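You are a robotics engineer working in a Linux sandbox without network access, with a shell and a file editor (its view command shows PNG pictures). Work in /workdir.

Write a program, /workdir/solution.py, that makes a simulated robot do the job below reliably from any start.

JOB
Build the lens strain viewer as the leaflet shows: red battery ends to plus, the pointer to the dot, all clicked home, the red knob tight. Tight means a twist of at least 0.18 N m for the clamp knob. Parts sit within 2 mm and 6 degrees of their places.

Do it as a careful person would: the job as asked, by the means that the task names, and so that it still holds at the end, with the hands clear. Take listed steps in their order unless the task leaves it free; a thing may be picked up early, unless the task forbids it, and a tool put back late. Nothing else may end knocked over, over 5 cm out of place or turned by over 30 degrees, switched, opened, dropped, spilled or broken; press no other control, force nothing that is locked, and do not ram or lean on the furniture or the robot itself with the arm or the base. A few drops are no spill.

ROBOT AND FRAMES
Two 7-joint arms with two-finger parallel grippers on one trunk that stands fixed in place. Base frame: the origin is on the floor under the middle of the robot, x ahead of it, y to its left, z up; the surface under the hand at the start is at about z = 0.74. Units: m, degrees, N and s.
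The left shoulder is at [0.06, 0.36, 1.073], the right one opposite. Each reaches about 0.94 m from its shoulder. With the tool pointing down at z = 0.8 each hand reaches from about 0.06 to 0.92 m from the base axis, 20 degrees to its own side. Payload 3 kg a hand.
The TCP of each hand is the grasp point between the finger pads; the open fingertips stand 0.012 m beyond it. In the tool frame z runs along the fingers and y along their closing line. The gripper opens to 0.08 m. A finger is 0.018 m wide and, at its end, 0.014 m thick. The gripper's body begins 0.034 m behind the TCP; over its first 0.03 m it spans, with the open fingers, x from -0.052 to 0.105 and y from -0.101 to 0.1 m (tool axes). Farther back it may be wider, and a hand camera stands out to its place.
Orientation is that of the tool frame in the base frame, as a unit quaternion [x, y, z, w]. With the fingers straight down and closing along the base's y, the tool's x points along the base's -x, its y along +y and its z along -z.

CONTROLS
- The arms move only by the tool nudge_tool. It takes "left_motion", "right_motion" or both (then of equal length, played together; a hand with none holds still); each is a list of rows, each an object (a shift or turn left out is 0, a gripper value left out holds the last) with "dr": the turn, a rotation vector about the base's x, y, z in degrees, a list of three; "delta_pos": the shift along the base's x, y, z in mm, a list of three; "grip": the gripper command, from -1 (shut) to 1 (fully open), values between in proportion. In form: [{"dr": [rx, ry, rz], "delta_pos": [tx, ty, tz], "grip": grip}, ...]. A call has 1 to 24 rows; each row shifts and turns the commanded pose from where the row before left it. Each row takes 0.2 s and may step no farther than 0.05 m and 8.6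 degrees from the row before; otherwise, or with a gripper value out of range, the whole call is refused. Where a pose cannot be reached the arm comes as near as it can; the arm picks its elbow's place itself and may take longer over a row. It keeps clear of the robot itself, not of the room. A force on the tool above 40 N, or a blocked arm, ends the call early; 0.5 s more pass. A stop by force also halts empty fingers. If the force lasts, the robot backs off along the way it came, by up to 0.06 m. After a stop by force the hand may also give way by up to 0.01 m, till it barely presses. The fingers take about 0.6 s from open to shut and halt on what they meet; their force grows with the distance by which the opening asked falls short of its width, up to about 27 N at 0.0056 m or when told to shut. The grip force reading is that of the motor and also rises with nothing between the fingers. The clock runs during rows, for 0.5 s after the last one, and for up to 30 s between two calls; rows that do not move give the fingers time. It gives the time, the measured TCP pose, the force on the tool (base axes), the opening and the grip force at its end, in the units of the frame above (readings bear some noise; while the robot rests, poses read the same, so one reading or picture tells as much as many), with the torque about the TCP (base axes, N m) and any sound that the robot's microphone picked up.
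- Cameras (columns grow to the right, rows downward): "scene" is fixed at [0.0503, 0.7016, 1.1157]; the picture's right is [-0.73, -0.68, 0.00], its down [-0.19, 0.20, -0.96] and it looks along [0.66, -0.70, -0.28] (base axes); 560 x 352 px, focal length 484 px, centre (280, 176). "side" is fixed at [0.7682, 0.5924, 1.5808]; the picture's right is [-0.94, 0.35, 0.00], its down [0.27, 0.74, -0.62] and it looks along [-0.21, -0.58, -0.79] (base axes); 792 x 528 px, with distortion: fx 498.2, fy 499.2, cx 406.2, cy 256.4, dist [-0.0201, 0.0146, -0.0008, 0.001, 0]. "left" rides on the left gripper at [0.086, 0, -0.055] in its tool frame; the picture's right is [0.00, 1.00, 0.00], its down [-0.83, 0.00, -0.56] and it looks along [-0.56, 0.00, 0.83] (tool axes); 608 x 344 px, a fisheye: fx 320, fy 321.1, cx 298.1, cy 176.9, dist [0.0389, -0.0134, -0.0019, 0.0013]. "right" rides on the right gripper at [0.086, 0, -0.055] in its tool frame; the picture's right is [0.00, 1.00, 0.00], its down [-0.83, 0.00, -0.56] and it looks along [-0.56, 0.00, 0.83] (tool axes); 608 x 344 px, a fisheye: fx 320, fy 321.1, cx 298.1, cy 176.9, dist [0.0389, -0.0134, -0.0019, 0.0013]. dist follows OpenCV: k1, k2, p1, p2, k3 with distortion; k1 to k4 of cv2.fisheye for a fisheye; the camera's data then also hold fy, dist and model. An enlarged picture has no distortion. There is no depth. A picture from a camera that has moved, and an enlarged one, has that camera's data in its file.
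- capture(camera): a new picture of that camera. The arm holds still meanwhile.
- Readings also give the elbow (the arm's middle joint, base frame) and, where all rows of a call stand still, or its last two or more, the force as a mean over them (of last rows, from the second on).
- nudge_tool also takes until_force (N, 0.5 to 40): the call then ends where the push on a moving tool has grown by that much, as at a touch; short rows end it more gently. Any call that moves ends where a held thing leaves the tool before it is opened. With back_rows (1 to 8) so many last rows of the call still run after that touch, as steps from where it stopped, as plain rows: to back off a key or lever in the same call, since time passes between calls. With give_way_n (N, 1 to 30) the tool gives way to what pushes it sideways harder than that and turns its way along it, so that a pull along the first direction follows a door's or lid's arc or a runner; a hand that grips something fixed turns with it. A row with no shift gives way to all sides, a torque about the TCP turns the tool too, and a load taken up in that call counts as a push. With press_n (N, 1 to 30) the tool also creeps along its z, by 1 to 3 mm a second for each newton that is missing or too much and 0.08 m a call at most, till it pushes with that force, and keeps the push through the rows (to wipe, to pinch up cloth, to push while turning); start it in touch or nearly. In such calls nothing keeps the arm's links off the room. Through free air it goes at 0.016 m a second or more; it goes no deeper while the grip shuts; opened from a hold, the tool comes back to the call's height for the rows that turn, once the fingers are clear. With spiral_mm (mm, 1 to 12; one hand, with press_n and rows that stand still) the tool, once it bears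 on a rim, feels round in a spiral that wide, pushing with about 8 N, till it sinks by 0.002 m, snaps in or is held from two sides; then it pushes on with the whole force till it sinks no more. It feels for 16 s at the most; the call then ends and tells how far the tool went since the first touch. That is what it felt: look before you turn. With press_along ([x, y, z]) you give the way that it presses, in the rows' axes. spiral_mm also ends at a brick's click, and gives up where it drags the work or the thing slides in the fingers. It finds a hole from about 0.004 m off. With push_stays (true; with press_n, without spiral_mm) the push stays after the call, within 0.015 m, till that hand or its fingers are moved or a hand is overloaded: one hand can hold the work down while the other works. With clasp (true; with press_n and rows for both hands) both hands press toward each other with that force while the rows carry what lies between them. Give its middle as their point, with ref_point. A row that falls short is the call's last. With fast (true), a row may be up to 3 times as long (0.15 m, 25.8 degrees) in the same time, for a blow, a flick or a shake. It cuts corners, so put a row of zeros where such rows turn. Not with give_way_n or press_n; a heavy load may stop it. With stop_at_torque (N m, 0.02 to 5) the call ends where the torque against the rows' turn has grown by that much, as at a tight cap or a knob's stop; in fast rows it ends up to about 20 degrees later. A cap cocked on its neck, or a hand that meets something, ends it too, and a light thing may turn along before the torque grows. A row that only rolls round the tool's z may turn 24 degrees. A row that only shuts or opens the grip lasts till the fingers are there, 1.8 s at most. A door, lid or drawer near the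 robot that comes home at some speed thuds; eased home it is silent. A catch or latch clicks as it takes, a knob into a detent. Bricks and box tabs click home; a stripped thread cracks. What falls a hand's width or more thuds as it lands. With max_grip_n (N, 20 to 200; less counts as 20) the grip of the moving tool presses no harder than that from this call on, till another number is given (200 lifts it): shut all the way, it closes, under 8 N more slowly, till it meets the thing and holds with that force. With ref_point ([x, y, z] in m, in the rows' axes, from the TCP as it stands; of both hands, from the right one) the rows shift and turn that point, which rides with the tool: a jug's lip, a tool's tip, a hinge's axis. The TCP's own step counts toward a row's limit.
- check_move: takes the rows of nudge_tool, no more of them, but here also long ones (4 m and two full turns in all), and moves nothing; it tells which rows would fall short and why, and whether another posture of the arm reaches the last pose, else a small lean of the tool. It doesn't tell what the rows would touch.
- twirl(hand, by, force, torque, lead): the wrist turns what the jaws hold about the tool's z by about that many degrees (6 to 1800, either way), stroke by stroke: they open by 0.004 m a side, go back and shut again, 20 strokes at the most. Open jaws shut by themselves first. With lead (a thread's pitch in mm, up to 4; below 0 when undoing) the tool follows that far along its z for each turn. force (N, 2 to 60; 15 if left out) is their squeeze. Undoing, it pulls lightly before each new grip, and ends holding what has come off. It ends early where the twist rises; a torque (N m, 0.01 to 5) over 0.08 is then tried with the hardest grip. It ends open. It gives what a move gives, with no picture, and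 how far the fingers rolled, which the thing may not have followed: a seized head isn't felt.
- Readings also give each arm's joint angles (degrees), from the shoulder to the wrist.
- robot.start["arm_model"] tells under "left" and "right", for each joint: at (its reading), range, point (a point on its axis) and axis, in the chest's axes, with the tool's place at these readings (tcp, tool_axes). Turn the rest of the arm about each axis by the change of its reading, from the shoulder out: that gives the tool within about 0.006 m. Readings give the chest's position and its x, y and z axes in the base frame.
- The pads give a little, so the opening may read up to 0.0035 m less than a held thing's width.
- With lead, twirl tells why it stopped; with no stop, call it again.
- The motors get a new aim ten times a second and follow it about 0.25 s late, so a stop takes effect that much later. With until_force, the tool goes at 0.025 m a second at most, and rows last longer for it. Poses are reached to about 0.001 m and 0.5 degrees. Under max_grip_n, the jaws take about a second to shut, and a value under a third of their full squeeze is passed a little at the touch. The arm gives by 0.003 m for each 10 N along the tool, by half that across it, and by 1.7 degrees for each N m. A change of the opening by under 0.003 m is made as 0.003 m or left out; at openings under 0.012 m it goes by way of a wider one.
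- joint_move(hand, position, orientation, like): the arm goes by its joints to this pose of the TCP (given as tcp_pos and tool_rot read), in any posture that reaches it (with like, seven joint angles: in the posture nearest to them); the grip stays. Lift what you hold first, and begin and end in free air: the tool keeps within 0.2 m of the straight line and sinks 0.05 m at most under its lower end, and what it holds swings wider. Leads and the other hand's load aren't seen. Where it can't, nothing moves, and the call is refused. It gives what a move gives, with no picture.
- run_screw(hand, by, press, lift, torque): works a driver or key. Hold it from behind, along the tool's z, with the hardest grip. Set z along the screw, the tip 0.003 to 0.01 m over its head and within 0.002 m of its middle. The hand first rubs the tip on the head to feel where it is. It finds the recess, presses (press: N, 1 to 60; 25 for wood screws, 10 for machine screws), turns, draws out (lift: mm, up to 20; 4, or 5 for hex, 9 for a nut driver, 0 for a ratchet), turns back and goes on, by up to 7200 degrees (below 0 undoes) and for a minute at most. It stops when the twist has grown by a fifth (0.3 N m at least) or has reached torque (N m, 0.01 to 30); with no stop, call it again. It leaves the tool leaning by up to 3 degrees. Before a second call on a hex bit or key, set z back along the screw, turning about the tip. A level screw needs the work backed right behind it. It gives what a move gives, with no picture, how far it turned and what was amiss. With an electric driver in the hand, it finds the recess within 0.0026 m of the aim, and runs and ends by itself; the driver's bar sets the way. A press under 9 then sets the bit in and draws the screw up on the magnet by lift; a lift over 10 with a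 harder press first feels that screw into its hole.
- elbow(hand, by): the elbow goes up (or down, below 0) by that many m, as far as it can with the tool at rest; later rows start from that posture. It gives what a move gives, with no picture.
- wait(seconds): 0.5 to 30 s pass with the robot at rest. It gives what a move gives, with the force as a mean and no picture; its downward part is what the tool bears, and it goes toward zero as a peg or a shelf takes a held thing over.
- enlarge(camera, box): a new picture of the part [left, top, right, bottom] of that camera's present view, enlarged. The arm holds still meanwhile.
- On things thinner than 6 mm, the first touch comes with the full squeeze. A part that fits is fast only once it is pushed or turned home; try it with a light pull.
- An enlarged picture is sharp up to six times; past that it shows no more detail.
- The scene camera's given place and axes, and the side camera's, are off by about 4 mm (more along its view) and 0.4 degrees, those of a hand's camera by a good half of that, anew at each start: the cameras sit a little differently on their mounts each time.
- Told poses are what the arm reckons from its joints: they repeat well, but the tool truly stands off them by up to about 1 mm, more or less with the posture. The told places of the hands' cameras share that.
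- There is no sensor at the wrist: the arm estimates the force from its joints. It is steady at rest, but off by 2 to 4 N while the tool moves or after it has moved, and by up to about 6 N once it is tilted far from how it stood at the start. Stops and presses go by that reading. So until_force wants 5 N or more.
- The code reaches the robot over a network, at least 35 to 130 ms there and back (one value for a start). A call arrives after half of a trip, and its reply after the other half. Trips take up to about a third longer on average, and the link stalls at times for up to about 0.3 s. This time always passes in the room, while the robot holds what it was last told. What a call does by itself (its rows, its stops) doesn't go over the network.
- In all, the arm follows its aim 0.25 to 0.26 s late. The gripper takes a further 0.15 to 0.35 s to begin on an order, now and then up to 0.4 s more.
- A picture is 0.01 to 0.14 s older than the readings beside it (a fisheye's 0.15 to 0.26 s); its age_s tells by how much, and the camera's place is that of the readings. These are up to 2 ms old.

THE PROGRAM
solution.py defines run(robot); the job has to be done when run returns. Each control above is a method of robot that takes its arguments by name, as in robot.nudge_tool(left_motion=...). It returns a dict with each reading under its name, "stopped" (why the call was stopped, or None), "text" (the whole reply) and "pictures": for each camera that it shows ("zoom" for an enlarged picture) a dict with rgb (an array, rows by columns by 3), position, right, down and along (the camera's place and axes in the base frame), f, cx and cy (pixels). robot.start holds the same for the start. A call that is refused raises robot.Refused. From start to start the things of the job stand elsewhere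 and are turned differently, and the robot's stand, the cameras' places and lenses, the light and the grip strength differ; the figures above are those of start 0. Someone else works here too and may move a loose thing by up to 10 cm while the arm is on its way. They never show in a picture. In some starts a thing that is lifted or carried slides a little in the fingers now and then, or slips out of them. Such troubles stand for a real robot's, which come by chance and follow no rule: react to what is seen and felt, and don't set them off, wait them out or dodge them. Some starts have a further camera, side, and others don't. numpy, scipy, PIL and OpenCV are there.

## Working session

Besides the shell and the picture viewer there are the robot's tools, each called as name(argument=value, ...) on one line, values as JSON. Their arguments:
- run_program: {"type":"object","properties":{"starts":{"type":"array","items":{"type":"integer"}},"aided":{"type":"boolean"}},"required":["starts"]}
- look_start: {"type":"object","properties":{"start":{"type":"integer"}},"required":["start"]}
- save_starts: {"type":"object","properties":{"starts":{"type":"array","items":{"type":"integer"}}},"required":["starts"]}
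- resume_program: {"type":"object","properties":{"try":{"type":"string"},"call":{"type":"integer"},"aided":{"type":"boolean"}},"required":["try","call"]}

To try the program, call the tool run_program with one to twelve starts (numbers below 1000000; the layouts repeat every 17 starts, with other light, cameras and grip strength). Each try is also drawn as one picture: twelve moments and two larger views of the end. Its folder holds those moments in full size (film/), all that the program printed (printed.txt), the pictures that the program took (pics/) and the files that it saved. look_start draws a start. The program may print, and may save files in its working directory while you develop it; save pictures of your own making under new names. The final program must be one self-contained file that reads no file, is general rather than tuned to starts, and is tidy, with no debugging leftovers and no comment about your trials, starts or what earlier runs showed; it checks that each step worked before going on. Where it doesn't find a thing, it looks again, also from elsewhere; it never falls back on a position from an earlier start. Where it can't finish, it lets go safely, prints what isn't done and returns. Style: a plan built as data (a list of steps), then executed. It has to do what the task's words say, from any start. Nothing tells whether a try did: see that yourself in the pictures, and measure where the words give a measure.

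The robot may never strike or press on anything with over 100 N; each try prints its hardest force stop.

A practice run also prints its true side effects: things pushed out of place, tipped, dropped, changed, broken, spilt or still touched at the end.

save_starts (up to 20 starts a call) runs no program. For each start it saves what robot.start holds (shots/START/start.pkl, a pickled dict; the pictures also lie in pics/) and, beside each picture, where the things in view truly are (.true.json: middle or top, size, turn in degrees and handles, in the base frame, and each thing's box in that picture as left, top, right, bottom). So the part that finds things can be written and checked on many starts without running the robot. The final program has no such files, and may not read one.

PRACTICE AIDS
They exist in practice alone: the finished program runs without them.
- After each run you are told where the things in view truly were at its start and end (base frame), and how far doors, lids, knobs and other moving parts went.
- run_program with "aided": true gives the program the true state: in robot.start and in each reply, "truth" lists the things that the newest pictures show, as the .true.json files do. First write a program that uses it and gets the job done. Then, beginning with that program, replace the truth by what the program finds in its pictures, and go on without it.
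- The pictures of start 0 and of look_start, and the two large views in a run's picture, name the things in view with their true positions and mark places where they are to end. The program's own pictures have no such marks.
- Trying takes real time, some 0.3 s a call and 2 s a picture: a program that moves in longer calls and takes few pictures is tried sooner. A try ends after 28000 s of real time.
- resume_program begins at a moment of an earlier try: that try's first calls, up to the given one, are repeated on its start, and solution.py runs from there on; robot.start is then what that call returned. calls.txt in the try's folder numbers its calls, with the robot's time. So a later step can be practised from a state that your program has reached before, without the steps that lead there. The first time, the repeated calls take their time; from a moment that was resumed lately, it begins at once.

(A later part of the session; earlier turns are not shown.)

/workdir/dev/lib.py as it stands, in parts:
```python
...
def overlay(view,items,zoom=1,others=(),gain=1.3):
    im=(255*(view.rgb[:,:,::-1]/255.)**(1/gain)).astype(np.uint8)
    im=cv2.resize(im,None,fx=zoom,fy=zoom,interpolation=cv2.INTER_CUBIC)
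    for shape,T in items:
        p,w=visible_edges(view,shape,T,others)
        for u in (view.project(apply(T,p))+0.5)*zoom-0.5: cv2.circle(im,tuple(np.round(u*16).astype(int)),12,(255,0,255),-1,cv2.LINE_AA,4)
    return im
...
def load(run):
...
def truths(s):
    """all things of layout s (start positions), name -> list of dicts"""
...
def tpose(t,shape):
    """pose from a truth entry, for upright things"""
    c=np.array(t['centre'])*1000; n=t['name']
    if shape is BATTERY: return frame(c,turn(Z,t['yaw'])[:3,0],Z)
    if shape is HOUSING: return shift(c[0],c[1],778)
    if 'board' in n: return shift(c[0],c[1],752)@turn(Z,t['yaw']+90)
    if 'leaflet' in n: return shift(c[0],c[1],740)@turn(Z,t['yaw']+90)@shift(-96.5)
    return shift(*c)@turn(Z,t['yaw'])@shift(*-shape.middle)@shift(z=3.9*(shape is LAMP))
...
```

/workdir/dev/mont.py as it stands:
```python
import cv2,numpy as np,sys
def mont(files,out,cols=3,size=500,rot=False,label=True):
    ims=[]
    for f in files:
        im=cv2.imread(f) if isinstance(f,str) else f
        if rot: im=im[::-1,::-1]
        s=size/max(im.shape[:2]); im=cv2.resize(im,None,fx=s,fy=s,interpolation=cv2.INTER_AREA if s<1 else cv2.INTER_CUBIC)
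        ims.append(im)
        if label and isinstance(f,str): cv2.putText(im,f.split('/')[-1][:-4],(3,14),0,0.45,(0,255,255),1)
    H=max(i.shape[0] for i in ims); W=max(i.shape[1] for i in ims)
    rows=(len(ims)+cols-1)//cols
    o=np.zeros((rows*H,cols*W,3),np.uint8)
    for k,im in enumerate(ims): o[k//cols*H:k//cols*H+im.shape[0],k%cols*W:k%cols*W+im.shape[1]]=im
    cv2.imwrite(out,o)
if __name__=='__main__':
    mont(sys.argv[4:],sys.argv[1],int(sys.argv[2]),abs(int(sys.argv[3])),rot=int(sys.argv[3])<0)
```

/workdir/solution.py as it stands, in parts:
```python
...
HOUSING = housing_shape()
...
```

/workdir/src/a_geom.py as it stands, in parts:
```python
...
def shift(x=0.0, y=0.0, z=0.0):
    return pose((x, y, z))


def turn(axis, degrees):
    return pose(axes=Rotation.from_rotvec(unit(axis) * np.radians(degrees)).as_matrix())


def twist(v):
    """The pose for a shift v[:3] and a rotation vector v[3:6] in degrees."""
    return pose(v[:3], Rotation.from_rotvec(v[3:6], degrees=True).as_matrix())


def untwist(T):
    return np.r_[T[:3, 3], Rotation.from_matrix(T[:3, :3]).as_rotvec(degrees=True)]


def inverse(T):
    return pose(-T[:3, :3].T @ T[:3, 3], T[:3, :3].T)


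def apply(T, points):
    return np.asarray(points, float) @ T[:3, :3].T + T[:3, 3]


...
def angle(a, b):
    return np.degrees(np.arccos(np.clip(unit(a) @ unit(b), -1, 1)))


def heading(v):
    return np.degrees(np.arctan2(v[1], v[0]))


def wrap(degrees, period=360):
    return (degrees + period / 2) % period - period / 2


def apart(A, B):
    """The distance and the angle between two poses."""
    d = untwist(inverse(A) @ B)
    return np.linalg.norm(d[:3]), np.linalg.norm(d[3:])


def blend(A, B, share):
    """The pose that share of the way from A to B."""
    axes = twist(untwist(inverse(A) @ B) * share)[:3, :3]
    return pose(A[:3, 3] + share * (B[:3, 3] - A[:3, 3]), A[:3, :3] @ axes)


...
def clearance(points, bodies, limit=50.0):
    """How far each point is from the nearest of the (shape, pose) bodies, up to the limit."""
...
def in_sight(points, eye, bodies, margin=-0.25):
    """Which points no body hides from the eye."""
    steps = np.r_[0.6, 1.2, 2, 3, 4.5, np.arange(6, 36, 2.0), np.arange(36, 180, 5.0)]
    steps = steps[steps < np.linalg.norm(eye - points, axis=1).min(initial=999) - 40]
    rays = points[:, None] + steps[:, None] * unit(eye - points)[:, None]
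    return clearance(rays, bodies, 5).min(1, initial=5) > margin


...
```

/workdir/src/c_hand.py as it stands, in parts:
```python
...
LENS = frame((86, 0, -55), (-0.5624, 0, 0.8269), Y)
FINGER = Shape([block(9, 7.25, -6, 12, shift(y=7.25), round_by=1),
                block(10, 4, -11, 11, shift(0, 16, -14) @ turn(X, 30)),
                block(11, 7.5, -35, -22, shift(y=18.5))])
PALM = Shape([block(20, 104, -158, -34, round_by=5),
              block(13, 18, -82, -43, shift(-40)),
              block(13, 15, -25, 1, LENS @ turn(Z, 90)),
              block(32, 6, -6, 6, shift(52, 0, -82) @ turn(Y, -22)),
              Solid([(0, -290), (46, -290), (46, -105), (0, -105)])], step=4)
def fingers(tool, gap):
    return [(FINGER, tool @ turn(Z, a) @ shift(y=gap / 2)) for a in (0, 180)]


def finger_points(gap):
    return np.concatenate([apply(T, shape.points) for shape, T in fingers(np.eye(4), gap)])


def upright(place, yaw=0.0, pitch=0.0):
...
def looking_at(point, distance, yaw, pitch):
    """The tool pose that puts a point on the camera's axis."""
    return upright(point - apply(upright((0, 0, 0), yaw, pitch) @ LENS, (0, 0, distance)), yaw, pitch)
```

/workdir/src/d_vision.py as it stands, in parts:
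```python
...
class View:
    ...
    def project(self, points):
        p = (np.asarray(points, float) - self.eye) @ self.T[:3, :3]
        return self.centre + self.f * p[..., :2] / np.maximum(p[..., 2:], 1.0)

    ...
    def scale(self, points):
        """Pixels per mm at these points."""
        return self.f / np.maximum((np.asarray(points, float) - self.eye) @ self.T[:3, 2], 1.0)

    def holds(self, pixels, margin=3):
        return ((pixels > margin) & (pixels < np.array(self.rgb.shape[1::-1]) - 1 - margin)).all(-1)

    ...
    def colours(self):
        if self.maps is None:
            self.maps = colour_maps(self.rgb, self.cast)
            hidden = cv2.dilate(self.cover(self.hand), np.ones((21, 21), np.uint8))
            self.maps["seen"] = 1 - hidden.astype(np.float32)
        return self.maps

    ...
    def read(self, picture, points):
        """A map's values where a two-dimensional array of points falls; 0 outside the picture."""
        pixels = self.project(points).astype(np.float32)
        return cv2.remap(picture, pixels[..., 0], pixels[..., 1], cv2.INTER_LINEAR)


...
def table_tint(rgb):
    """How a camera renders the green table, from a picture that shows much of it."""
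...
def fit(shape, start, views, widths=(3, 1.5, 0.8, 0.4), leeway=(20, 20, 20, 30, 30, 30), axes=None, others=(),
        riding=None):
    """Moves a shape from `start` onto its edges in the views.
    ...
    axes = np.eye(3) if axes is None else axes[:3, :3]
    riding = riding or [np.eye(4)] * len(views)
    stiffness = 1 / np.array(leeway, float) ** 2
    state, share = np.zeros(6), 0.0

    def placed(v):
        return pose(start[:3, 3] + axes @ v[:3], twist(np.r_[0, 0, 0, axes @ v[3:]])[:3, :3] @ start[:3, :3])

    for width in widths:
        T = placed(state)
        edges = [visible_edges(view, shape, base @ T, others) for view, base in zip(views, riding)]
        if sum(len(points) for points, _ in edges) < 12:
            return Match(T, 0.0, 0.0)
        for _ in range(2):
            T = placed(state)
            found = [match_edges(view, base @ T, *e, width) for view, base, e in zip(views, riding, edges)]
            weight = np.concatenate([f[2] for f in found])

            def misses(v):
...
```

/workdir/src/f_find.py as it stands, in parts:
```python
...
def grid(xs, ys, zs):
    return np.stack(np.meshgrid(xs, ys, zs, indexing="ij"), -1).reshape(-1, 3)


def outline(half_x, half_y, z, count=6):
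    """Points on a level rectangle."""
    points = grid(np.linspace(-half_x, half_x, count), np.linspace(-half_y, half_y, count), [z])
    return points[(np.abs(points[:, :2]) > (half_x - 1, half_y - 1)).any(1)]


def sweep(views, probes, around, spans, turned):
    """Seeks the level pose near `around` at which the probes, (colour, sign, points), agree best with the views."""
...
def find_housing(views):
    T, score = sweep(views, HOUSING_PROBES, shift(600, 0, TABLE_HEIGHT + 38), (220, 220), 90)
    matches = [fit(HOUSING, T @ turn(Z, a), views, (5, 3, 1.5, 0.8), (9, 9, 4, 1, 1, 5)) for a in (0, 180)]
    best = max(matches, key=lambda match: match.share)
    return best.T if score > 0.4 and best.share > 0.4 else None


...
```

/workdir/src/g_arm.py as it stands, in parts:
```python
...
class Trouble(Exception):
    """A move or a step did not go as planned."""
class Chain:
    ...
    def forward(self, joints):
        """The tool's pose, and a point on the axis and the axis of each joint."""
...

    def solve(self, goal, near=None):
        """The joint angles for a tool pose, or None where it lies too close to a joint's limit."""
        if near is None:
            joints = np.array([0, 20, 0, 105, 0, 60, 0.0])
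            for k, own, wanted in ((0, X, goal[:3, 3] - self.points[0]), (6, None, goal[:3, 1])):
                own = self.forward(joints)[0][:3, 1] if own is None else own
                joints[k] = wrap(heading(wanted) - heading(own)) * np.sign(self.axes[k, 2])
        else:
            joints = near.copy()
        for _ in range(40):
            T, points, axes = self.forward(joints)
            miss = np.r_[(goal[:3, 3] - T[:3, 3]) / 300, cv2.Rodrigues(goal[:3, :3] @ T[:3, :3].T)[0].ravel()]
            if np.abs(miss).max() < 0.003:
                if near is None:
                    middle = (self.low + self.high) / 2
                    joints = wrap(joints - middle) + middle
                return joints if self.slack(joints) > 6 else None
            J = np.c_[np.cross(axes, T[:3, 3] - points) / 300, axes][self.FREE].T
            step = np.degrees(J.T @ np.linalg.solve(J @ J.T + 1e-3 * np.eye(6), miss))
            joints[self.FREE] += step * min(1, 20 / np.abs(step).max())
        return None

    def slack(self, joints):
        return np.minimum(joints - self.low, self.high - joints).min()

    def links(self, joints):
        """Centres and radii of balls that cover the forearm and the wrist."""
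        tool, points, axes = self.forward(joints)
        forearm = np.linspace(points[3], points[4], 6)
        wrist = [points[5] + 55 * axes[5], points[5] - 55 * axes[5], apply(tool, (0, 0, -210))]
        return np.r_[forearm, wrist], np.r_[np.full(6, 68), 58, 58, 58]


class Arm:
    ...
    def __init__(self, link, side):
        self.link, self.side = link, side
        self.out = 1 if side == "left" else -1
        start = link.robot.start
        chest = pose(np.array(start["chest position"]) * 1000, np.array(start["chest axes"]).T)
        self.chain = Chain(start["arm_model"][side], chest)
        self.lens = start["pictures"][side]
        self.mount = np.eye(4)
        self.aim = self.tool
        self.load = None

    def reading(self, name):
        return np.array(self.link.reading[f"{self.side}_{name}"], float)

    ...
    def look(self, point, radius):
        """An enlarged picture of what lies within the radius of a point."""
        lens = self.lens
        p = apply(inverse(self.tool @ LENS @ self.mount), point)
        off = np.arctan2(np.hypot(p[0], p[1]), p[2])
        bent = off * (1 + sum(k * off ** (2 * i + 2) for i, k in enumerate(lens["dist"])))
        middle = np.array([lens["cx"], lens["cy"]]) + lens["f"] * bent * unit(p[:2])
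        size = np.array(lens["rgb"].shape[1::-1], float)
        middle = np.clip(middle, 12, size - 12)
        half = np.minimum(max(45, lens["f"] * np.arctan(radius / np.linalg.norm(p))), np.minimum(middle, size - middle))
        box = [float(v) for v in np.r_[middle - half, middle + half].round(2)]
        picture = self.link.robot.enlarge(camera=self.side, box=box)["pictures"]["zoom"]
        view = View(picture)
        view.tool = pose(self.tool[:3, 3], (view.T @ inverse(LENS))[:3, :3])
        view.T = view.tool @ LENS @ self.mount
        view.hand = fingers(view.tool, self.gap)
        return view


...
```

```bash
cd /workdir; cat dev/hooks.py dev/rig.py dev/lib.py dev/ft.py dev/t3.py dev/mk.sh
```

```text
# ---- dev hooks (not in the final program)
import pickle, os
np.set_printoptions(precision=2,suppress=True,linewidth=200)
LOG=[]; TAG=['']
_look=Arm.look
def _logged_look(self,point,radius):
    v=_look(self,point,radius)
    e=dict(tag=TAG[0],side=self.side,T=v.T,tool=v.tool,gap=self.gap,f=v.f,centre=v.centre,mount=self.mount,point=np.array(point),radius=radius,
           clock=self.link.reading['clock'],truth=self.link.reading.get('truth'),joints=self.reading('joint angles'),
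           other={s:(self.link.reading[s+'_tcp_pos'],self.link.reading[s+'_tool_rot'],self.link.reading[s+'_finger_gap']) for s in('left','right')})
    with open('log.pkl','ab') as f: pickle.dump(e,f)
    v.index=len(LOG); LOG.append(1)
    return v
Arm.look=_logged_look
def show(a,tag=''):
    r=a.link.reading; h=a.side
    print(tag,r['clock'],r['stopped'] and r['stopped'][:70],a.tool[:3,3],r[h+'_force'],r[h+'_moment'],'gap',a.gap,r[h+'_finger_force'],{k:v for k,v in r.items() if not k.startswith(('left','right','chest','text','pictures','truth','clock','stopped','stops so','hardest'))} or '')
def via(a,T,z=980):
    A=a.aim.copy(); A[2,3]=max(z,A[2,3]); B=T.copy(); B[2,3]=max(z,B[2,3])
    qa,qb=a.chain.solve(A),a.chain.solve(B)
    if qa is None or qb is None:
        print('no ik',qa,qb); mid=[]
    else:
        n=int(np.abs(qb-qa).max()/30)+1
        mid=[pose(blend(A,B,k/n)[:3,3],a.chain.forward(qa+(qb-qa)*k/n)[0][:3,:3]) for k in range(1,n)]
    a.move([A,*mid,B,T]); a.rest(1)
    q=a.chain.solve(T)
    if q is not None and a.chain.forward(q)[1][3][2]-a.reading('elbow')[2]*1000>25: print('elbow low',q,a.reading('joint angles'))
def park(a): via(a,upright((430,a.out*360,1060)))
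def calibrate(a,H):
    sg=a.out; seen=[]; TAG[0]='housing'
    for d,yaw,pitch in [(220,0,30),(200,0,0),(220,-110*sg,25),(220,50*sg,10)]:
        while a.chain.solve(shift(z=30)@looking_at(H[:3,3],d,yaw,pitch)) is None: pitch-=5; yaw*=0.9
        via(a,looking_at(H[:3,3],d,yaw,pitch),960); v=a.look(H[:3,3],125)
        T,sh=fit(HOUSING,H,[v],(8,5,3,1.5,0.8,0.5)); seen.append((v.T,inverse(v.T)@T))
    def res(x):
        G=H@shift(*x[6:9])@turn(Z,x[9])
        return np.concatenate([untwist(inverse(G)@c@twist(x[:6])@rel)/[.3,.3,.3,.1,.1,.07] for c,rel in seen]+[x[:6]/[2,2,2.5,.25,.25,.25],x[8:9]/0.5])
    r=least_squares(res,np.zeros(10)); print('calib',a.side,r.x.round(2),r.cost)
    a.mount=twist(r.x[:6]); park(a)
    return H@shift(*r.x[6:9])@turn(Z,r.x[9])
def setup(robot):
    link=Link(robot); L,R=Arm(link,'left'),Arm(link,'right'); TT={t['name']:t for t in robot.start['truth']}
    C=np.array(TT['viewer housing']['centre'])*1000; H=shift(C[0],C[1],778)
    park(L); park(R); calibrate(L,H); calibrate(R,H)
    return link,L,R,TT,H
def peek(a,c,d,yaw,pitch,z=1000):
    for k in range(12):
        T=looking_at(c,d,yaw,pitch)
        if a.chain.solve(T) is not None and a.chain.solve(shift(z=max(0,z-T[2,3]))@T) is not None: break
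        pitch-=5
    via(a,T,z)
import glob,pickle,sys
sys.path.insert(0,'/workdir/dev')
from mont import mont
from tools import ortho
for _f in sorted(glob.glob('/workdir/src/[a-y]_*.py')):
    exec(compile(open(_f).read(),_f,'exec'))
np.set_printoptions(precision=2,suppress=True,linewidth=200)
def overlay(view,items,zoom=1,others=(),gain=1.3):
    im=(255*(view.rgb[:,:,::-1]/255.)**(1/gain)).astype(np.uint8)
    im=cv2.resize(im,None,fx=zoom,fy=zoom,interpolation=cv2.INTER_CUBIC)
    for shape,T in items:
        p,w=visible_edges(view,shape,T,others)
        for u in (view.project(apply(T,p))+0.5)*zoom-0.5: cv2.circle(im,tuple(np.round(u*16).astype(int)),12,(255,0,255),-1,cv2.LINE_AA,4)
    return im
def rect(view,T,ur,vr,res,grid=10,gain=1.3):
    pic=dict(rgb=view.rgb,position=view.eye/1000,right=view.T[:3,0],down=view.T[:3,1],along=view.T[:3,2],f=view.f,cx=view.centre[0]+.5,cy=view.centre[1]+.5)
    return ortho(pic,T[:3,3]/1000,T[:3,0],T[:3,1],np.array(ur)/1000,np.array(vr)/1000,res/1000,grid/1000,gain)
def load(run):
    run=glob.glob('/workdir/runs/%s*'%run)[0] if not run.startswith('/') else run
    E=[]
    with open(run+'/log.pkl','rb') as f:
        while True:
            try: E.append(pickle.load(f))
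            except EOFError: break
    pics=sorted(glob.glob(run+'/pics/*_zoom.png'),key=lambda p:int(p.split('/')[-1].split('_')[0]))[-len(E):]
    V=[]
    for i,(e,p) in enumerate(zip(E,pics)):
        v=View.__new__(View); v.__dict__.update(e); v.rgb=np.ascontiguousarray(cv2.imread(p)[:,:,::-1]); v.blurred={}; v.maps=None; v.hand=fingers(v.tool,v.gap); v.file=p; v.index=i
        V.append(v)
    for v in V:
        if getattr(v,'cast',None) is None: v.cast=table_tint([u for u in V if u.side==v.side][0].rgb)
    return V

import json
def truths(s):
    """all things of layout s (start positions), name -> list of dicts"""
    out={}
    def add(t):
        L=out.setdefault(t['name'],[])
        if all(np.linalg.norm(np.subtract(t['centre'],u['centre']))>0.005 for u in L): L.append(t)
    for f in glob.glob(f'/workdir/shots/{s%17}/pics/*.true.json'):
        j=json.load(open(f))
        for t in (j if isinstance(j,list) else j['things']): add(t)
    return out
def tpose(t,shape):
    """pose from a truth entry, for upright things"""
    c=np.array(t['centre'])*1000; n=t['name']
    if shape is BATTERY: return frame(c,turn(Z,t['yaw'])[:3,0],Z)
    if shape is HOUSING: return shift(c[0],c[1],778)
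    if 'board' in n: return shift(c[0],c[1],752)@turn(Z,t['yaw']+90)
    if 'leaflet' in n: return shift(c[0],c[1],740)@turn(Z,t['yaw']+90)@shift(-96.5)
    return shift(*c)@turn(Z,t['yaw'])@shift(*-shape.middle)@shift(z=3.9*(shape is LAMP))
SH={'battery':BATTERY,'battery cover':COVER,'dimmer knob':DIMMER,'lamp module':LAMP,'diffuser cup':CUP,'teal filter ring':TEAL,'square column':COLUMN,'filter arm':ARM,'clamp knob':CLAMP,'yellow filter ring':YELLOW,'eyepiece':EYEPIECE,
'viewer housing':HOUSING,'left strain viewer parts board':LEFT_BOARD,'right strain viewer parts board':RIGHT_BOARD,'strain viewer leaflet':LEAFLET}
from lib import *
import time
NM={'battery':'battery','cover':'battery cover','dimmer knob':'dimmer knob','lamp':'lamp module','diffuser cup':'diffuser cup','teal ring':'teal filter ring','column':'square column','filter arm':'filter arm','clamp knob':'clamp knob','yellow ring':'yellow filter ring','eyepiece':'eyepiece'}
def err(kind,T,TT):
    c=apply(T,kind.shape.middle-[0,0,3.9*(kind.shape is LAMP)])
    t=min(TT[NM[kind.name]],key=lambda t:np.linalg.norm(np.array(t['centre'])*1000-c))
    tilt=angle(T[:3,2],Z); tilt=abs(90-tilt) if kind.shape is BATTERY else tilt
    x=T[:3,2] if kind.shape is BATTERY else T[:3,0]
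    return np.linalg.norm(np.array(t['centre'])*1000-c),tilt,t['tilt'],wrap(heading(x)-t['yaw'])
if __name__=='__main__':
  for s in map(int,sys.argv[1:]):
    V=load('01[23]_start%d'%s); TT=truths(s); t0=time.time()
    H=find_housing([v for v in V if v.tag=='first']); out=[f'{s} H {untwist(inverse(tpose(TT["viewer housing"][0],HOUSING))@H)[[0,1,2,5]].round(1)}']
    B=[(HOUSING,H)]; S={side:[v for v in V if v.side==side and v.tag=='survey'] for side in('left','right')}
    for side,sh,sg in(('left',LEFT_BOARD,1),('right',RIGHT_BOARD,-1)):
        T=find_board(S[side],sh,H@shift(-35,280*sg,-26)); B.append((sh,T)); out.append(str(untwist(inverse(tpose(TT[side+' strain viewer parts board'][0],sh))@T)[[0,1,5]].round(1)))
    T=find_leaflet(V,H@shift(200,0,-38)); B.append((LEAFLET,T)); out.append('leaf '+str(untwist(inverse(tpose(TT['strain viewer leaflet'][0],LEAFLET))@T)[[0,1,5]].round(1)))
    area=table_outline(V); print(*out,(area.min(0)-H[:2,3]).round(),(area.max(0)-H[:2,3]).round(),'%.1fs'%(time.time()-t0)); out=[]
    m=fit(COLUMN,B[1][1]@shift(70,-80,2.3),S['left'],(2,1,.6),(1,1,1,.5,.5,1),others=B); B.append((COLUMN,m.T)); out.append('col %.2f'%m.share)
    for name in ('filter arm','cover','battery','battery','eyepiece','teal ring','yellow ring','diffuser cup','clamp knob','lamp','dimmer knob'):
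        k=KINDS[name]; vs=S['left' if name in('filter arm','cover','battery') else 'right']
        m=seek(vs,k,B,sites(vs,k,B,area))
        if m is None: out.append(name+' MISSING'); continue
        B.append((k.shape,m.T)); e=err(k,m.T,TT); bad=e[0]>3 or abs(e[1]-e[2])>7 or (name in('battery','filter arm') and abs(e[3])>6)
        out.append(('**' if bad else '')+'%s %.1f %.0f/%d %.2f'%(name[:4],e[0],e[1],e[2],m.share)+(' y%.0f'%e[3] if name in('dimmer knob',) or bad else ''))
    print('   ',' | '.join(out),'%.1fs'%(time.time()-t0),flush=True)
def run(robot):
    link=Link(robot); L,R=Arm(link,'left'),Arm(link,'right'); TT={t['name']:t for t in robot.start['truth']}
    C=np.array(TT['viewer housing']['centre'])*1000
    park(L); park(R)
    for a in (L,R):
        sg=a.out; TAG[0]='first'
        p=np.array([600,0,760.]); via(a,looking_at(p,400,-60*sg,5),1050); a.look(p,270)
        p=np.array([C[0]-10,C[1]+sg*290,760]); TAG[0]='survey'
        for yaw,pitch in ((0,8),(-90,18),(-180,18)):
            T=looking_at(p,400,yaw*sg,pitch)
            if a.chain.solve(T) is None: continue
            via(a,T,1040); a.look(p,270)
        park(a)
#!/bin/bash
cd /workdir; cat src/[a-y]_*.py dev/hooks.py "$@" > solution.py
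```

```bash
cd /workdir/dev; cat > d1.py <<'E'
from lib import *
for s in (17,21):
    V=load('012_start%d'%s); TT=truths(s); F=[v for v in V if v.tag=='first']
    H0=tpose(TT['viewer housing'][0],HOUSING)
    T,sc=sweep(F,HOUSING_PROBES,shift(600,0,778),(220,220),90); print(untwist(T),sc,H0[:3,3])
    for a in (0,180):
        m=fit(HOUSING,T@turn(Z,a),F,(5,3,1.5,.8),(9,9,4,1,1,5)); print(untwist(m.T),m.share)
    ims=[]
    for v in F:
        c=v.colours(); ims+=[overlay(v,[(HOUSING,H0)]),(np.dstack([c['white'],c['table'],c['wood']])*255).astype(np.uint8)]
    cv2.imwrite('/workdir/pics/a%d.png'%s,np.vstack([np.hstack(ims[:2]),np.hstack(ims[2:])]))
E
python d1.py
```

```text
[675.    5.  778.    0.    0.   -1.5] 0.57777226 [679.   5. 778.]
[676.98   2.84 775.34   0.05  -0.43  -0.47] 0.20100835
[678.32   2.09 775.67   0.17  -0.66 179.9 ] 0.19472711
[633. -37. 778.   0.   0.   0.] 0.6171557 [629. -45. 778.]
[631.31 -43.75 777.82  -0.1   -0.79   0.08] 0.33097762
[ 631.77  -40.79  779.12   -1.34    0.03 -179.87] 0.17192826
```

View /workdir/pics/a17.png

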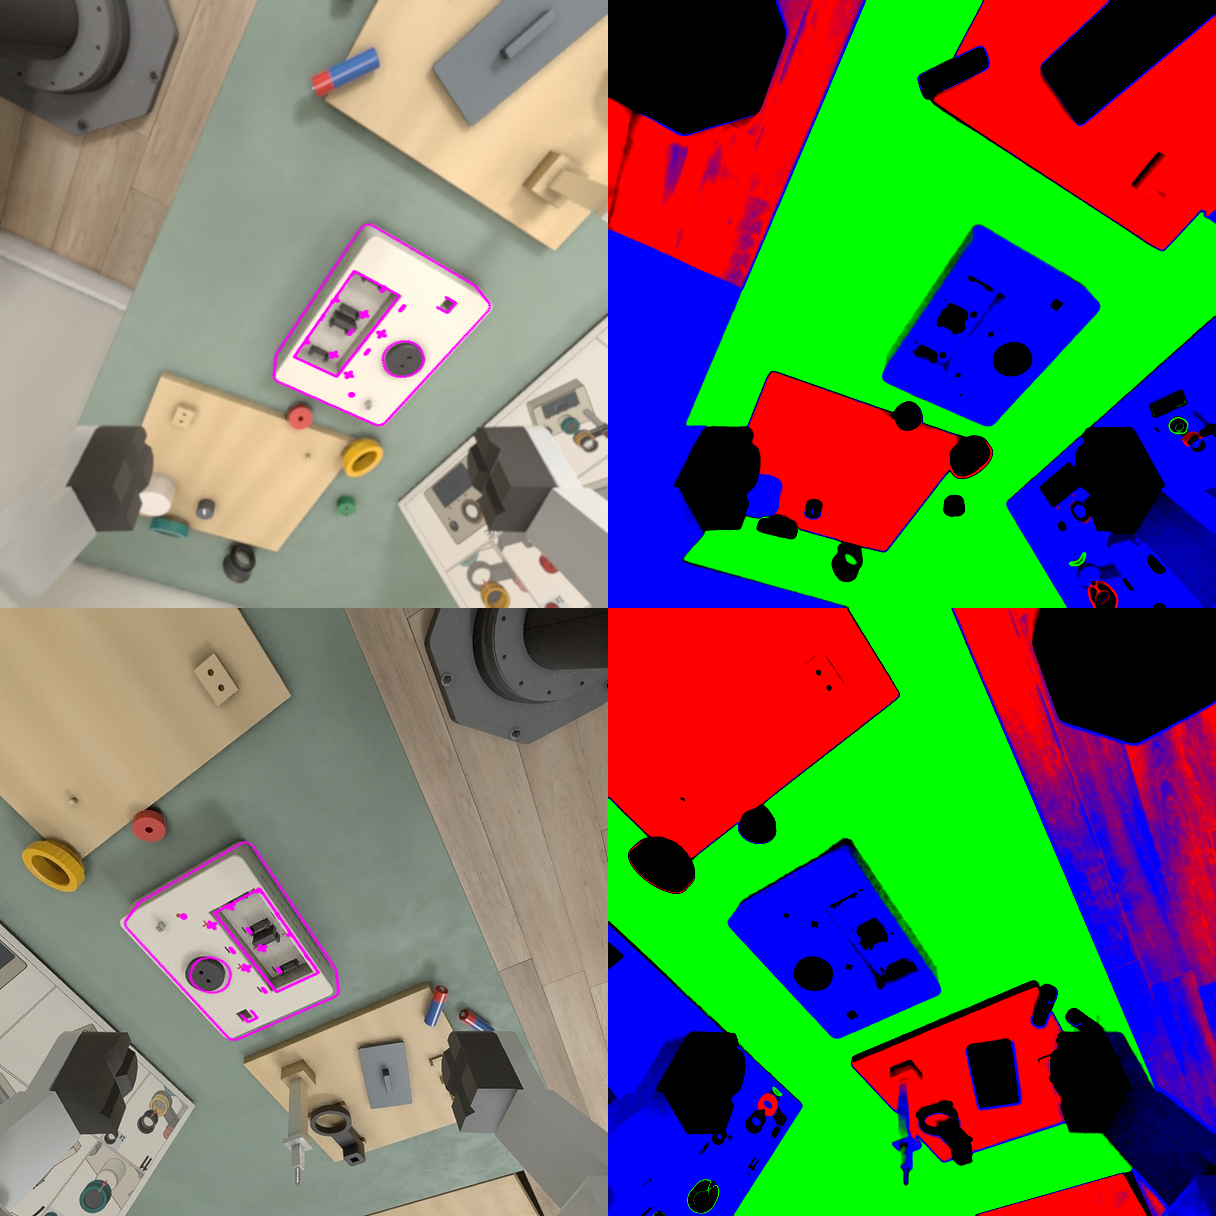

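```bash
cd /workdir/dev; python - <<'E'
s=open('ft.py').read()
s=s.replace("if __name__=='__main__':","""def recal(V,TT):
    H=tpose(TT['viewer housing'][0],HOUSING)
    for side in('left','right'):
        vs=[v for v in V if v.side==side]; seen=[]
        for v in vs:
            if v.holds(v.project(H[:3,3]),70):
                m=fit(HOUSING,H,[v],(8,5,3,1.5,.8))
                if m.share>.45: seen.append((v.T,inverse(v.T)@m.T))
        r=least_squares(lambda x:np.concatenate([untwist(inverse(H)@c@twist(x)@rel)/[.3,.3,.6,.4,.4,.1] for c,rel in seen]+[x/[2,2,2.5,.25,.25,.25]]),np.zeros(6))
        for v in vs: v.T=v.T@twist(r.x)
if __name__=='__main__':""")
s=s.replace("""    H=find_housing([v for v in V if v.tag=='first']);""","""    HH=[find_housing([v]) for v in V if v.tag=='first']; assert all(h is not None for h in HH); recal(V,TT)
    H=find_housing([v for v in V if v.tag=='first']);""")
open('ft.py','w').write(s)
E
(python ft.py 17 18 19 20 21 > /tmp/a.txt 2>&1 &) ; python ft.py 22 23 24 25 2>&1 | tail -20; sleep 20; cat /tmp/a.txt
```

```text
22 H [-0.1 -0.1  0.1 -0. ] [-0.3 -0.3  0.4] [ 1.2  4.2 -0. ] leaf [ 0.2 -1.5  0.5] [-229. -596.] [554. 596.] 2.4s
    col 0.39 | filt 1.5 1/0 0.39 | cove 1.5 2/0 0.42 | **batt 0.6 0/109 0.40 y-0 | **batt 1.3 2/27 0.45 y-1 | **eyep 3.7 1/0 0.57 y-80 | teal 2.2 1/0 0.58 | **yell 4.1 22/0 0.35 y-33 | diff 1.9 2/0 0.59 | **clam 4.7 6/0 0.43 y-21 | **lamp 2.9 177/0 0.61 y-122 | **dimm 3.6 89/90 0.55 y86 25.9s
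Traceback (most recent call last):
  File "/workdir/dev/ft.py", line 23, in <module>
    HH=[find_housing([v]) for v in V if v.tag=='first']; assert all(h is not None for h in HH); recal(V,TT)
                                                                ~~~^^^^^^^^^^^^^^^^^^^^^^^^^^^
AssertionError
Traceback (most recent call last):
  File "/workdir/dev/ft.py", line 24, in <module>
    H=find_housing([v for v in V if v.tag=='first']); out=[f'{s} H {untwist(inverse(tpose(TT["viewer housing"][0],HOUSING))@H)[[0,1,2,5]].round(1)}']
                                                                            ~~~~~~~~~~~~~~~~~~~~~~~~~~~~~~~~~~~~~~~~~~~~~~~^~
ValueError: matmul: Input operand 1 does not have enough dimensions (has 0, gufunc core with signature (n?,k),(k,m?)->(n?,m?) requires 1)
```

```bash
cd /workdir/dev; python - <<'E'
s=open('../src/d_vision.py').read()
s=s.replace("""    for width in widths:
        T = placed(state)
""","""    grain = np.median([1 / view.scale(apply(base @ start, shape.middle)) for view, base in zip(views, riding)])
    for width in np.maximum(widths, 2.5 * grain):
        T = placed(state)
""")
open('../src/d_vision.py','w').write(s)
E
cat > d1.py <<'E'
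from lib import *
for s in range(17,26):
    V=load('012_start%d'%s); TT=truths(s); F=[v for v in V if v.tag=='first']
    H0=tpose(TT['viewer housing'][0],HOUSING); o=[]
    for v in F:
        T,sc=sweep([v],HOUSING_PROBES,shift(600,0,778),(220,220),90)
        ms=[fit(HOUSING,T@turn(Z,a),[v],(8,5,3,1.5),(9,9,4,1,1,5)) for a in (0,180)]
        o+=['%.2f'%sc,untwist(inverse(H0)@T).round()[[0,1,5]],untwist(inverse(H0)@ms[0].T).round(1),'%.2f %.2f'%(ms[0].share,ms[1].share)]
    print(s,*o)
E
python d1.py
```

```text
17 0.54 [-4.  4. -3.] [ 0.7  1.3  1.5 -0.1 -0.3 -0.2] 0.90 0.40 0.54 [-2. -8.  1.] [ 4.3 -3.  -1.  -0.3 -0.2 -0.3] 0.93 0.41
18 0.62 [8. 0. 0.] [ 1.8  2.3  1.3  0.  -0.4  0.1] 0.96 0.37 0.61 [6. 4. 0.] [ 1.5  1.6  0.5  0.1 -0.6 -0. ] 0.89 0.37
19 0.72 [  6. -12.   0.] [-2.  -1.7  4.6 -0.2 -0.1 -0.1] 0.97 0.38 0.60 [ 6. -6.  0.] [ 0.8 -1.6 -2.9 -0.4 -0.3 -0. ] 0.88 0.38
20 0.82 [ 0. -6.  0.] [-1.2  2.   2.2 -0.  -0.   0.1] 0.99 0.42 0.67 [ 2.  2. -3.] [ 0.5 -1.1  4.2  0.3 -0.2  0.1] 0.97 0.39
21 0.65 [ 4. -4.  0.] [-2.3 -0.2  0.6 -0.2 -0.5 -0.1] 0.90 0.39 0.65 [8. 8. 0.] [ 2.1  0.9  0.6 -0.1 -0.4  0.1] 0.92 0.32
22 0.83 [ 4. -6.  0.] [ 2.6  0.2 -2.4 -0.1 -0.5  0.1] 0.98 0.41 0.67 [0. 2. 0.] [-0.   1.2 -2.7  0.2 -0.2 -0.1] 0.96 0.41
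23 0.70 [ 10. -10.   0.] [ 2.4  0.5  2.9 -0.3 -0.4  0.2] 0.97 0.26 0.63 [6. 2. 0.] [-0.2 -0.  -0.4  0.1 -0.2  0. ] 0.90 0.40
24 0.67 [ 2. -8. -1.] [-3.8  1.7  5.1 -0.2 -0.2 -0.1] 0.97 0.40 0.67 [ 0.  2. -1.] [-1.7 -2.1 -0.5 -0.  -0.  -0.2] 0.97 0.44
25 0.60 [ 6. -2.  0.] [ 0.2  0.3  2.1 -0.1 -0.1  0.4] 0.97 0.39 0.66 [6. 4. 0.] [ 1.3  1.9 -0.8  0.  -0.3  0. ] 0.93 0.37
```

```bash
cd /workdir/dev; sed -i 's/(5, 3, 1.5, 0.8), (9, 9, 4, 1, 1, 5)) for a in (0, 180)/(8, 5, 3, 1.5), (9, 9, 4, 1, 1, 5)) for a in (0, 180)/; s/score > 0.4 and best.share > 0.4/score > 0.3 and best.share > 0.6/' ../src/f_find.py
sed -i "s/bad=e\[0\]>3 or abs(e\[1\]-e\[2\])>7 or/bad=e[0]>3 or (name!='battery' and abs(e[1]-e[2])>7) or/" ft.py
(python ft.py 17 18 19 20 21 > /tmp/a.txt 2>&1 &) ; python ft.py 22 23 24 25 2>&1 | tail -20; sleep 35; cat /tmp/a.txt
```

```text
22 H [-0. -0.  0. -0.] [-0.1 -0.3  0.1] [1.3 2.7 0. ] leaf [ 0.4 -1.4  0.5] [-230. -596.] [553. 597.] 2.6s
    col 0.67 | filt 1.8 1/0 0.73 | cove 1.5 1/0 0.82 | batt 1.3 1/27 0.89 | batt 0.7 0/109 0.87 | **eyep 3.6 2/0 0.85 y-80 | teal 2.3 1/0 0.95 | **yell 3.4 2/0 0.94 y0 | diff 2.3 1/0 0.99 | **clam 4.2 8/0 0.78 y31 | **lamp 3.3 3/0 0.82 y58 | **dimm 3.7 89/90 0.87 y85 16.8s
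23 H [-0.  -0.1  0.2  0. ] [-0.2  2.  -1.1] [0.2 0.1 0.4] leaf [-1.5  3.1 -0.5] [-227. -597.] [543. 598.] 2.3s
    col 0.73 | filt 1.1 1/0 0.82 | cove 0.7 1/0 0.84 | batt 0.2 1/0 0.91 | batt 1.0 0/9 0.95 | eyep 2.6 3/0 0.70 | teal 0.6 3/0 0.70 | yell 1.7 27/27 0.74 | **diff 3.4 28/0 0.51 y40 | **clam 1.7 10/0 0.70 y124 | lamp 2.7 28/32 0.67 | **dimm 3.5 9/90 0.68 y104 16.6s
24 H [-0.  -0.1  0.1 -0. ] [-0.4 -0.1  0.6] [-0.   4.5 -0.4] leaf [-0.8 -3.   1. ] [-229. -597.] [561. 597.] 2.4s
    col 0.63 | filt 1.1 1/0 0.56 | cove 0.6 2/0 0.69 | batt 0.4 3/0 0.74 | batt 2.5 0/175 0.73 | eyep 2.3 1/0 0.94 | teal 0.9 1/0 0.91 | yell 1.7 2/0 0.83 | diff 1.4 20/20 1.00 | clam 1.6 6/0 0.82 | lamp 2.3 176/180 0.88 | dimm 1.9 1/0 0.96 y-90 15.8s
Traceback (most recent call last):
  File "/workdir/dev/ft.py", line 28, in <module>
    T=find_leaflet(V,H@shift(200,0,-38)); B.append((LEAFLET,T)); out.append('leaf '+str(untwist(inverse(tpose(TT['strain viewer leaflet'][0],LEAFLET))@T)[[0,1,5]].round(1)))
                                                                                                              ~~^^^^^^^^^^^^^^^^^^^^^^^^^
KeyError: 'strain viewer leaflet'
Traceback (most recent call last):
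  File "/workdir/dev/ft.py", line 24, in <module>
    H=find_housing([v for v in V if v.tag=='first']); out=[f'{s} H {untwist(inverse(tpose(TT["viewer housing"][0],HOUSING))@H)[[0,1,2,5]].round(1)}']
                                                                            ~~~~~~~~~~~~~~~~~~~~~~~~~~~~~~~~~~~~~~~~~~~~~~~^~
ValueError: matmul: Input operand 1 does not have enough dimensions (has 0, gufunc core with signature (n?,k),(k,m?)->(n?,m?) requires 1)
```

```bash
cd /workdir; cat > src/h_room.py <<'E'


# ---------------------------------------------------------------- the room and the ways through it

class Room:
    """What is known to stand on the table, as (shape, pose) by name, and the table's outline."""

    def __init__(self):
        self.things, self.area = {}, None

    def bodies(self, *but):
        return [body for name, body in self.things.items() if name not in but]

    def place(self, name):
        return self.things[name][1]

    def space(self, points, *but, limit=22):
        """How far each point is from anything. Whatever lies to the sides of the table counts as a wall."""
        space = np.minimum(clearance(points, self.bodies(*but), limit), points[:, 2] - TABLE_HEIGHT)
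        if self.area is None:
            return space
        return np.minimum(space, np.minimum(points[:, 1] - self.area[:, 1].min(), self.area[:, 1].max() - points[:, 1]))

    def hand_space(self, tool, gap, *but):
        """The least space round the fingers, or round the palm, which is to keep 3 mm farther off."""
        space = self.space(apply(tool, finger_points(gap)), *but).min()
        return space if space < 0 else min(space, self.space(apply(tool, PALM.points), *but).min() - 3)

    def arm_space(self, arm, joints):
        centres, radii = arm.chain.links(joints)
        return (self.space(centres, limit=90) - radii).min()

    def posture(self, arm, tool):
        """The joint angles with which the arm reaches the pose and keeps clear, or None."""
        joints = arm.chain.solve(tool)
        return joints if joints is not None and self.arm_space(arm, joints) > 5 else None

    def route(self, arm, goal):
        """The poses on the lowest clear way to the goal: up, across and down."""
        def space(tool):
            carried = self.space(apply(tool @ arm.load[1], arm.load[0].points)).min() if arm.load else np.inf
            return min(self.hand_space(tool, arm.gap), carried)

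        for rise in (0, 15, 30, 50, 75, 105, 140, 180, 230, 290):
            height = min(arm.aim[2, 3], goal[2, 3]) + rise
            first, last = (shift(z=max(0, height - T[2, 3])) @ T for T in (arm.aim, goal))
            ends = arm.chain.solve(first, slack=-3), arm.chain.solve(last, slack=2)
            if ends[0] is None or ends[1] is None:
                continue
            count = int(max(np.abs(ends[1] - ends[0]).max() / 8, apart(first, last)[0] / 20)) + 2
            postures = np.linspace(*ends, count)
            across = [arm.chain.forward(joints)[0] for joints in postures]
            for tool, z in zip(across, np.linspace(first[2, 3], last[2, 3], count)):
                tool[2, 3] = z
            down = [blend(last, goal, share) for share in (0.25, 0.5, 0.75)]
            if all(space(tool) > 12 and self.arm_space(arm, joints) > 0 for tool, joints in zip(across, postures)) \
                    and all(space(tool) > min(3, space(goal) - 0.5) for tool in down):
                return [first, *across[1:-1], last, goal]
        raise Trouble(f"the {arm.side} arm has no clear way")

    def vantages(self, arm, point, distance, count, *but, pitches=(8, -12, 25)):
        """Tool poses, with little travel between them, from which the camera sees a point from different sides."""
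        around = point + grid((-8, 8), (-8, 8), [4])
        options = []
        for pitch in pitches:
            for yaw in range(0, 360, 20):
                tool = looking_at(point, distance, yaw, pitch)
                eye = apply(tool, LENS[:3, 3])
                joints = self.posture(arm, tool) if self.hand_space(tool, 80) > 13 else None
                if joints is not None and arm.chain.slack(joints) > 10:
                    shown = in_sight(around, eye, self.bodies(*but)).mean()
                    options.append((tool, joints, eye - point, 100 * shown - abs(pitch - pitches[0]) / 3))
        chosen, joints = [], arm.reading("joint angles")
        while options and len(chosen) < count:
            scores = [worth - np.abs(other - joints).max() / 8 + min([55] + [angle(way, c[2]) for c in chosen])
                      for _, other, way, worth in options]
            chosen.append(options.pop(int(np.argmax(scores))))
            joints = chosen[-1][1]
        return [option[0] for option in chosen]
E
python - <<'E'
s=open('src/g_arm.py').read()
s=s.replace('''    def solve(self, goal, near=None):
        """The joint angles for a tool pose, or None where it lies too close to a joint's limit."""
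        if near is None:
            joints = np.array([0, 20, 0, 105, 0, 60, 0.0])
            for k, own, wanted in ((0, X, goal[:3, 3] - self.points[0]), (6, None, goal[:3, 1])):
                own = self.forward(joints)[0][:3, 1] if own is None else own
                joints[k] = wrap(heading(wanted) - heading(own)) * np.sign(self.axes[k, 2])
        else:
            joints = near.copy()
''','''    def solve(self, goal, slack=6):
        """The joint angles for a tool pose, or None where a joint would have less than that slack."""
        joints = np.array([0, 20, 0, 105, 0, 60, 0.0])
        joints[0] = heading(goal[:3, 3] - self.points[0]) * np.sign(self.axes[0, 2])
        joints[6] = wrap(heading(goal[:3, 1]) - heading(self.forward(joints)[0][:3, 1])) * np.sign(self.axes[6, 2])
''')
s=s.replace('''                if near is None:
                    middle = (self.low + self.high) / 2
                    joints = wrap(joints - middle) + middle
                return joints if self.slack(joints) > 6 else None
''','''                middle = (self.low + self.high) / 2
                joints = wrap(joints - middle) + middle
                return joints if self.slack(joints) > slack else None
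''')
s=s.replace('''        self.mount = np.eye(4)
        self.aim = self.tool
        self.load = None
''','''        self.mount, self.cast = np.eye(4), None
        self.aim = self.tool
        self.load = None
''')
s=s.replace('''        view.hand = fingers(view.tool, self.gap)
''','''        if self.cast is None:
            self.cast = table_tint(view.rgb)
        view.hand, view.cast = fingers(view.tool, self.gap), self.cast
''')
open('src/g_arm.py','w').write(s)
s=open('src/c_hand.py').read()
s=s.replace('''def finger_points(gap):
    return np.concatenate([apply(T, shape.points) for shape, T in fingers(np.eye(4), gap)])
''','''def finger_points(gap):
    one = FINGER.points + gap / 2 * Y
    return np.r_[one, one * (1, -1, 1)]
''')
open('src/c_hand.py','w').write(s)
E
cd dev; python - <<'E'
from lib import *
import time
print(len(FINGER.points),len(PALM.points))
st=pickle.load(open('/workdir/shots/8/start.pkl','rb')); print(st.keys())
print(st['text'][-1500:])
for s in (13,9,8,2):
    TT=truths(s); print(s,[(n[:6],t['tilt']) for n,L in TT.items() for t in L if t['tilt']>3])
E
```

```text
686 2658
dict_keys(['stopped', 'text', 'clock', 'left_tcp_pos', 'left_tool_rot', 'left_force', 'left_moment', 'left_finger_gap', 'left_finger_force', 'left_joint angles', 'left_elbow', 'right_tcp_pos', 'right_tool_rot', 'right_force', 'right_moment', 'right_finger_gap', 'right_finger_force', 'right_joint angles', 'right_elbow', 'chest position', 'chest axes', 'pictures', 'arm_model'])
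clock: 0.0
left_tcp_pos: [0.5347, 0.1454, 1.0823]
left_tool_rot: [0.0, 1.0, 0.0, 0.0]
left_force: [0.0, 0.0, 0.0]
left_moment: [0.0, 0.0, 0.0]
left_finger_gap: 0.08
left_finger_force: 0.0
left_joint angles: [19.4, -5.0, 4.9, 122.7, 0.5, 62.3, 24.0]
left_elbow: [0.1089, 0.335, 1.3952]
right_tcp_pos: [0.5398, -0.2593, 1.0911]
right_tool_rot: [0.0, 1.0, 0.0, 0.0]
right_force: [0.0, 0.0, 0.0]
right_moment: [0.0, 0.0, 0.0]
right_finger_gap: 0.08
right_finger_force: 0.0
right_joint angles: [6.5, -10.7, 5.1, 127.6, 1.1, 63.0, 11.0]
right_elbow: [0.0811, -0.3499, 1.399]
chest position: [0.0001, 0.0, 1.0732]
chest axes: [[1.0, 0.0, 0.0], [0.0, 1.0, 0.0], [0.0, 0.0, 1.0]]
13 [('eyepie', 29)]
9 [('yellow', 31), ('batter', 9), ('batter', 9)]
8 [('lamp m', 180)]
2 [('yellow', 31)]
```

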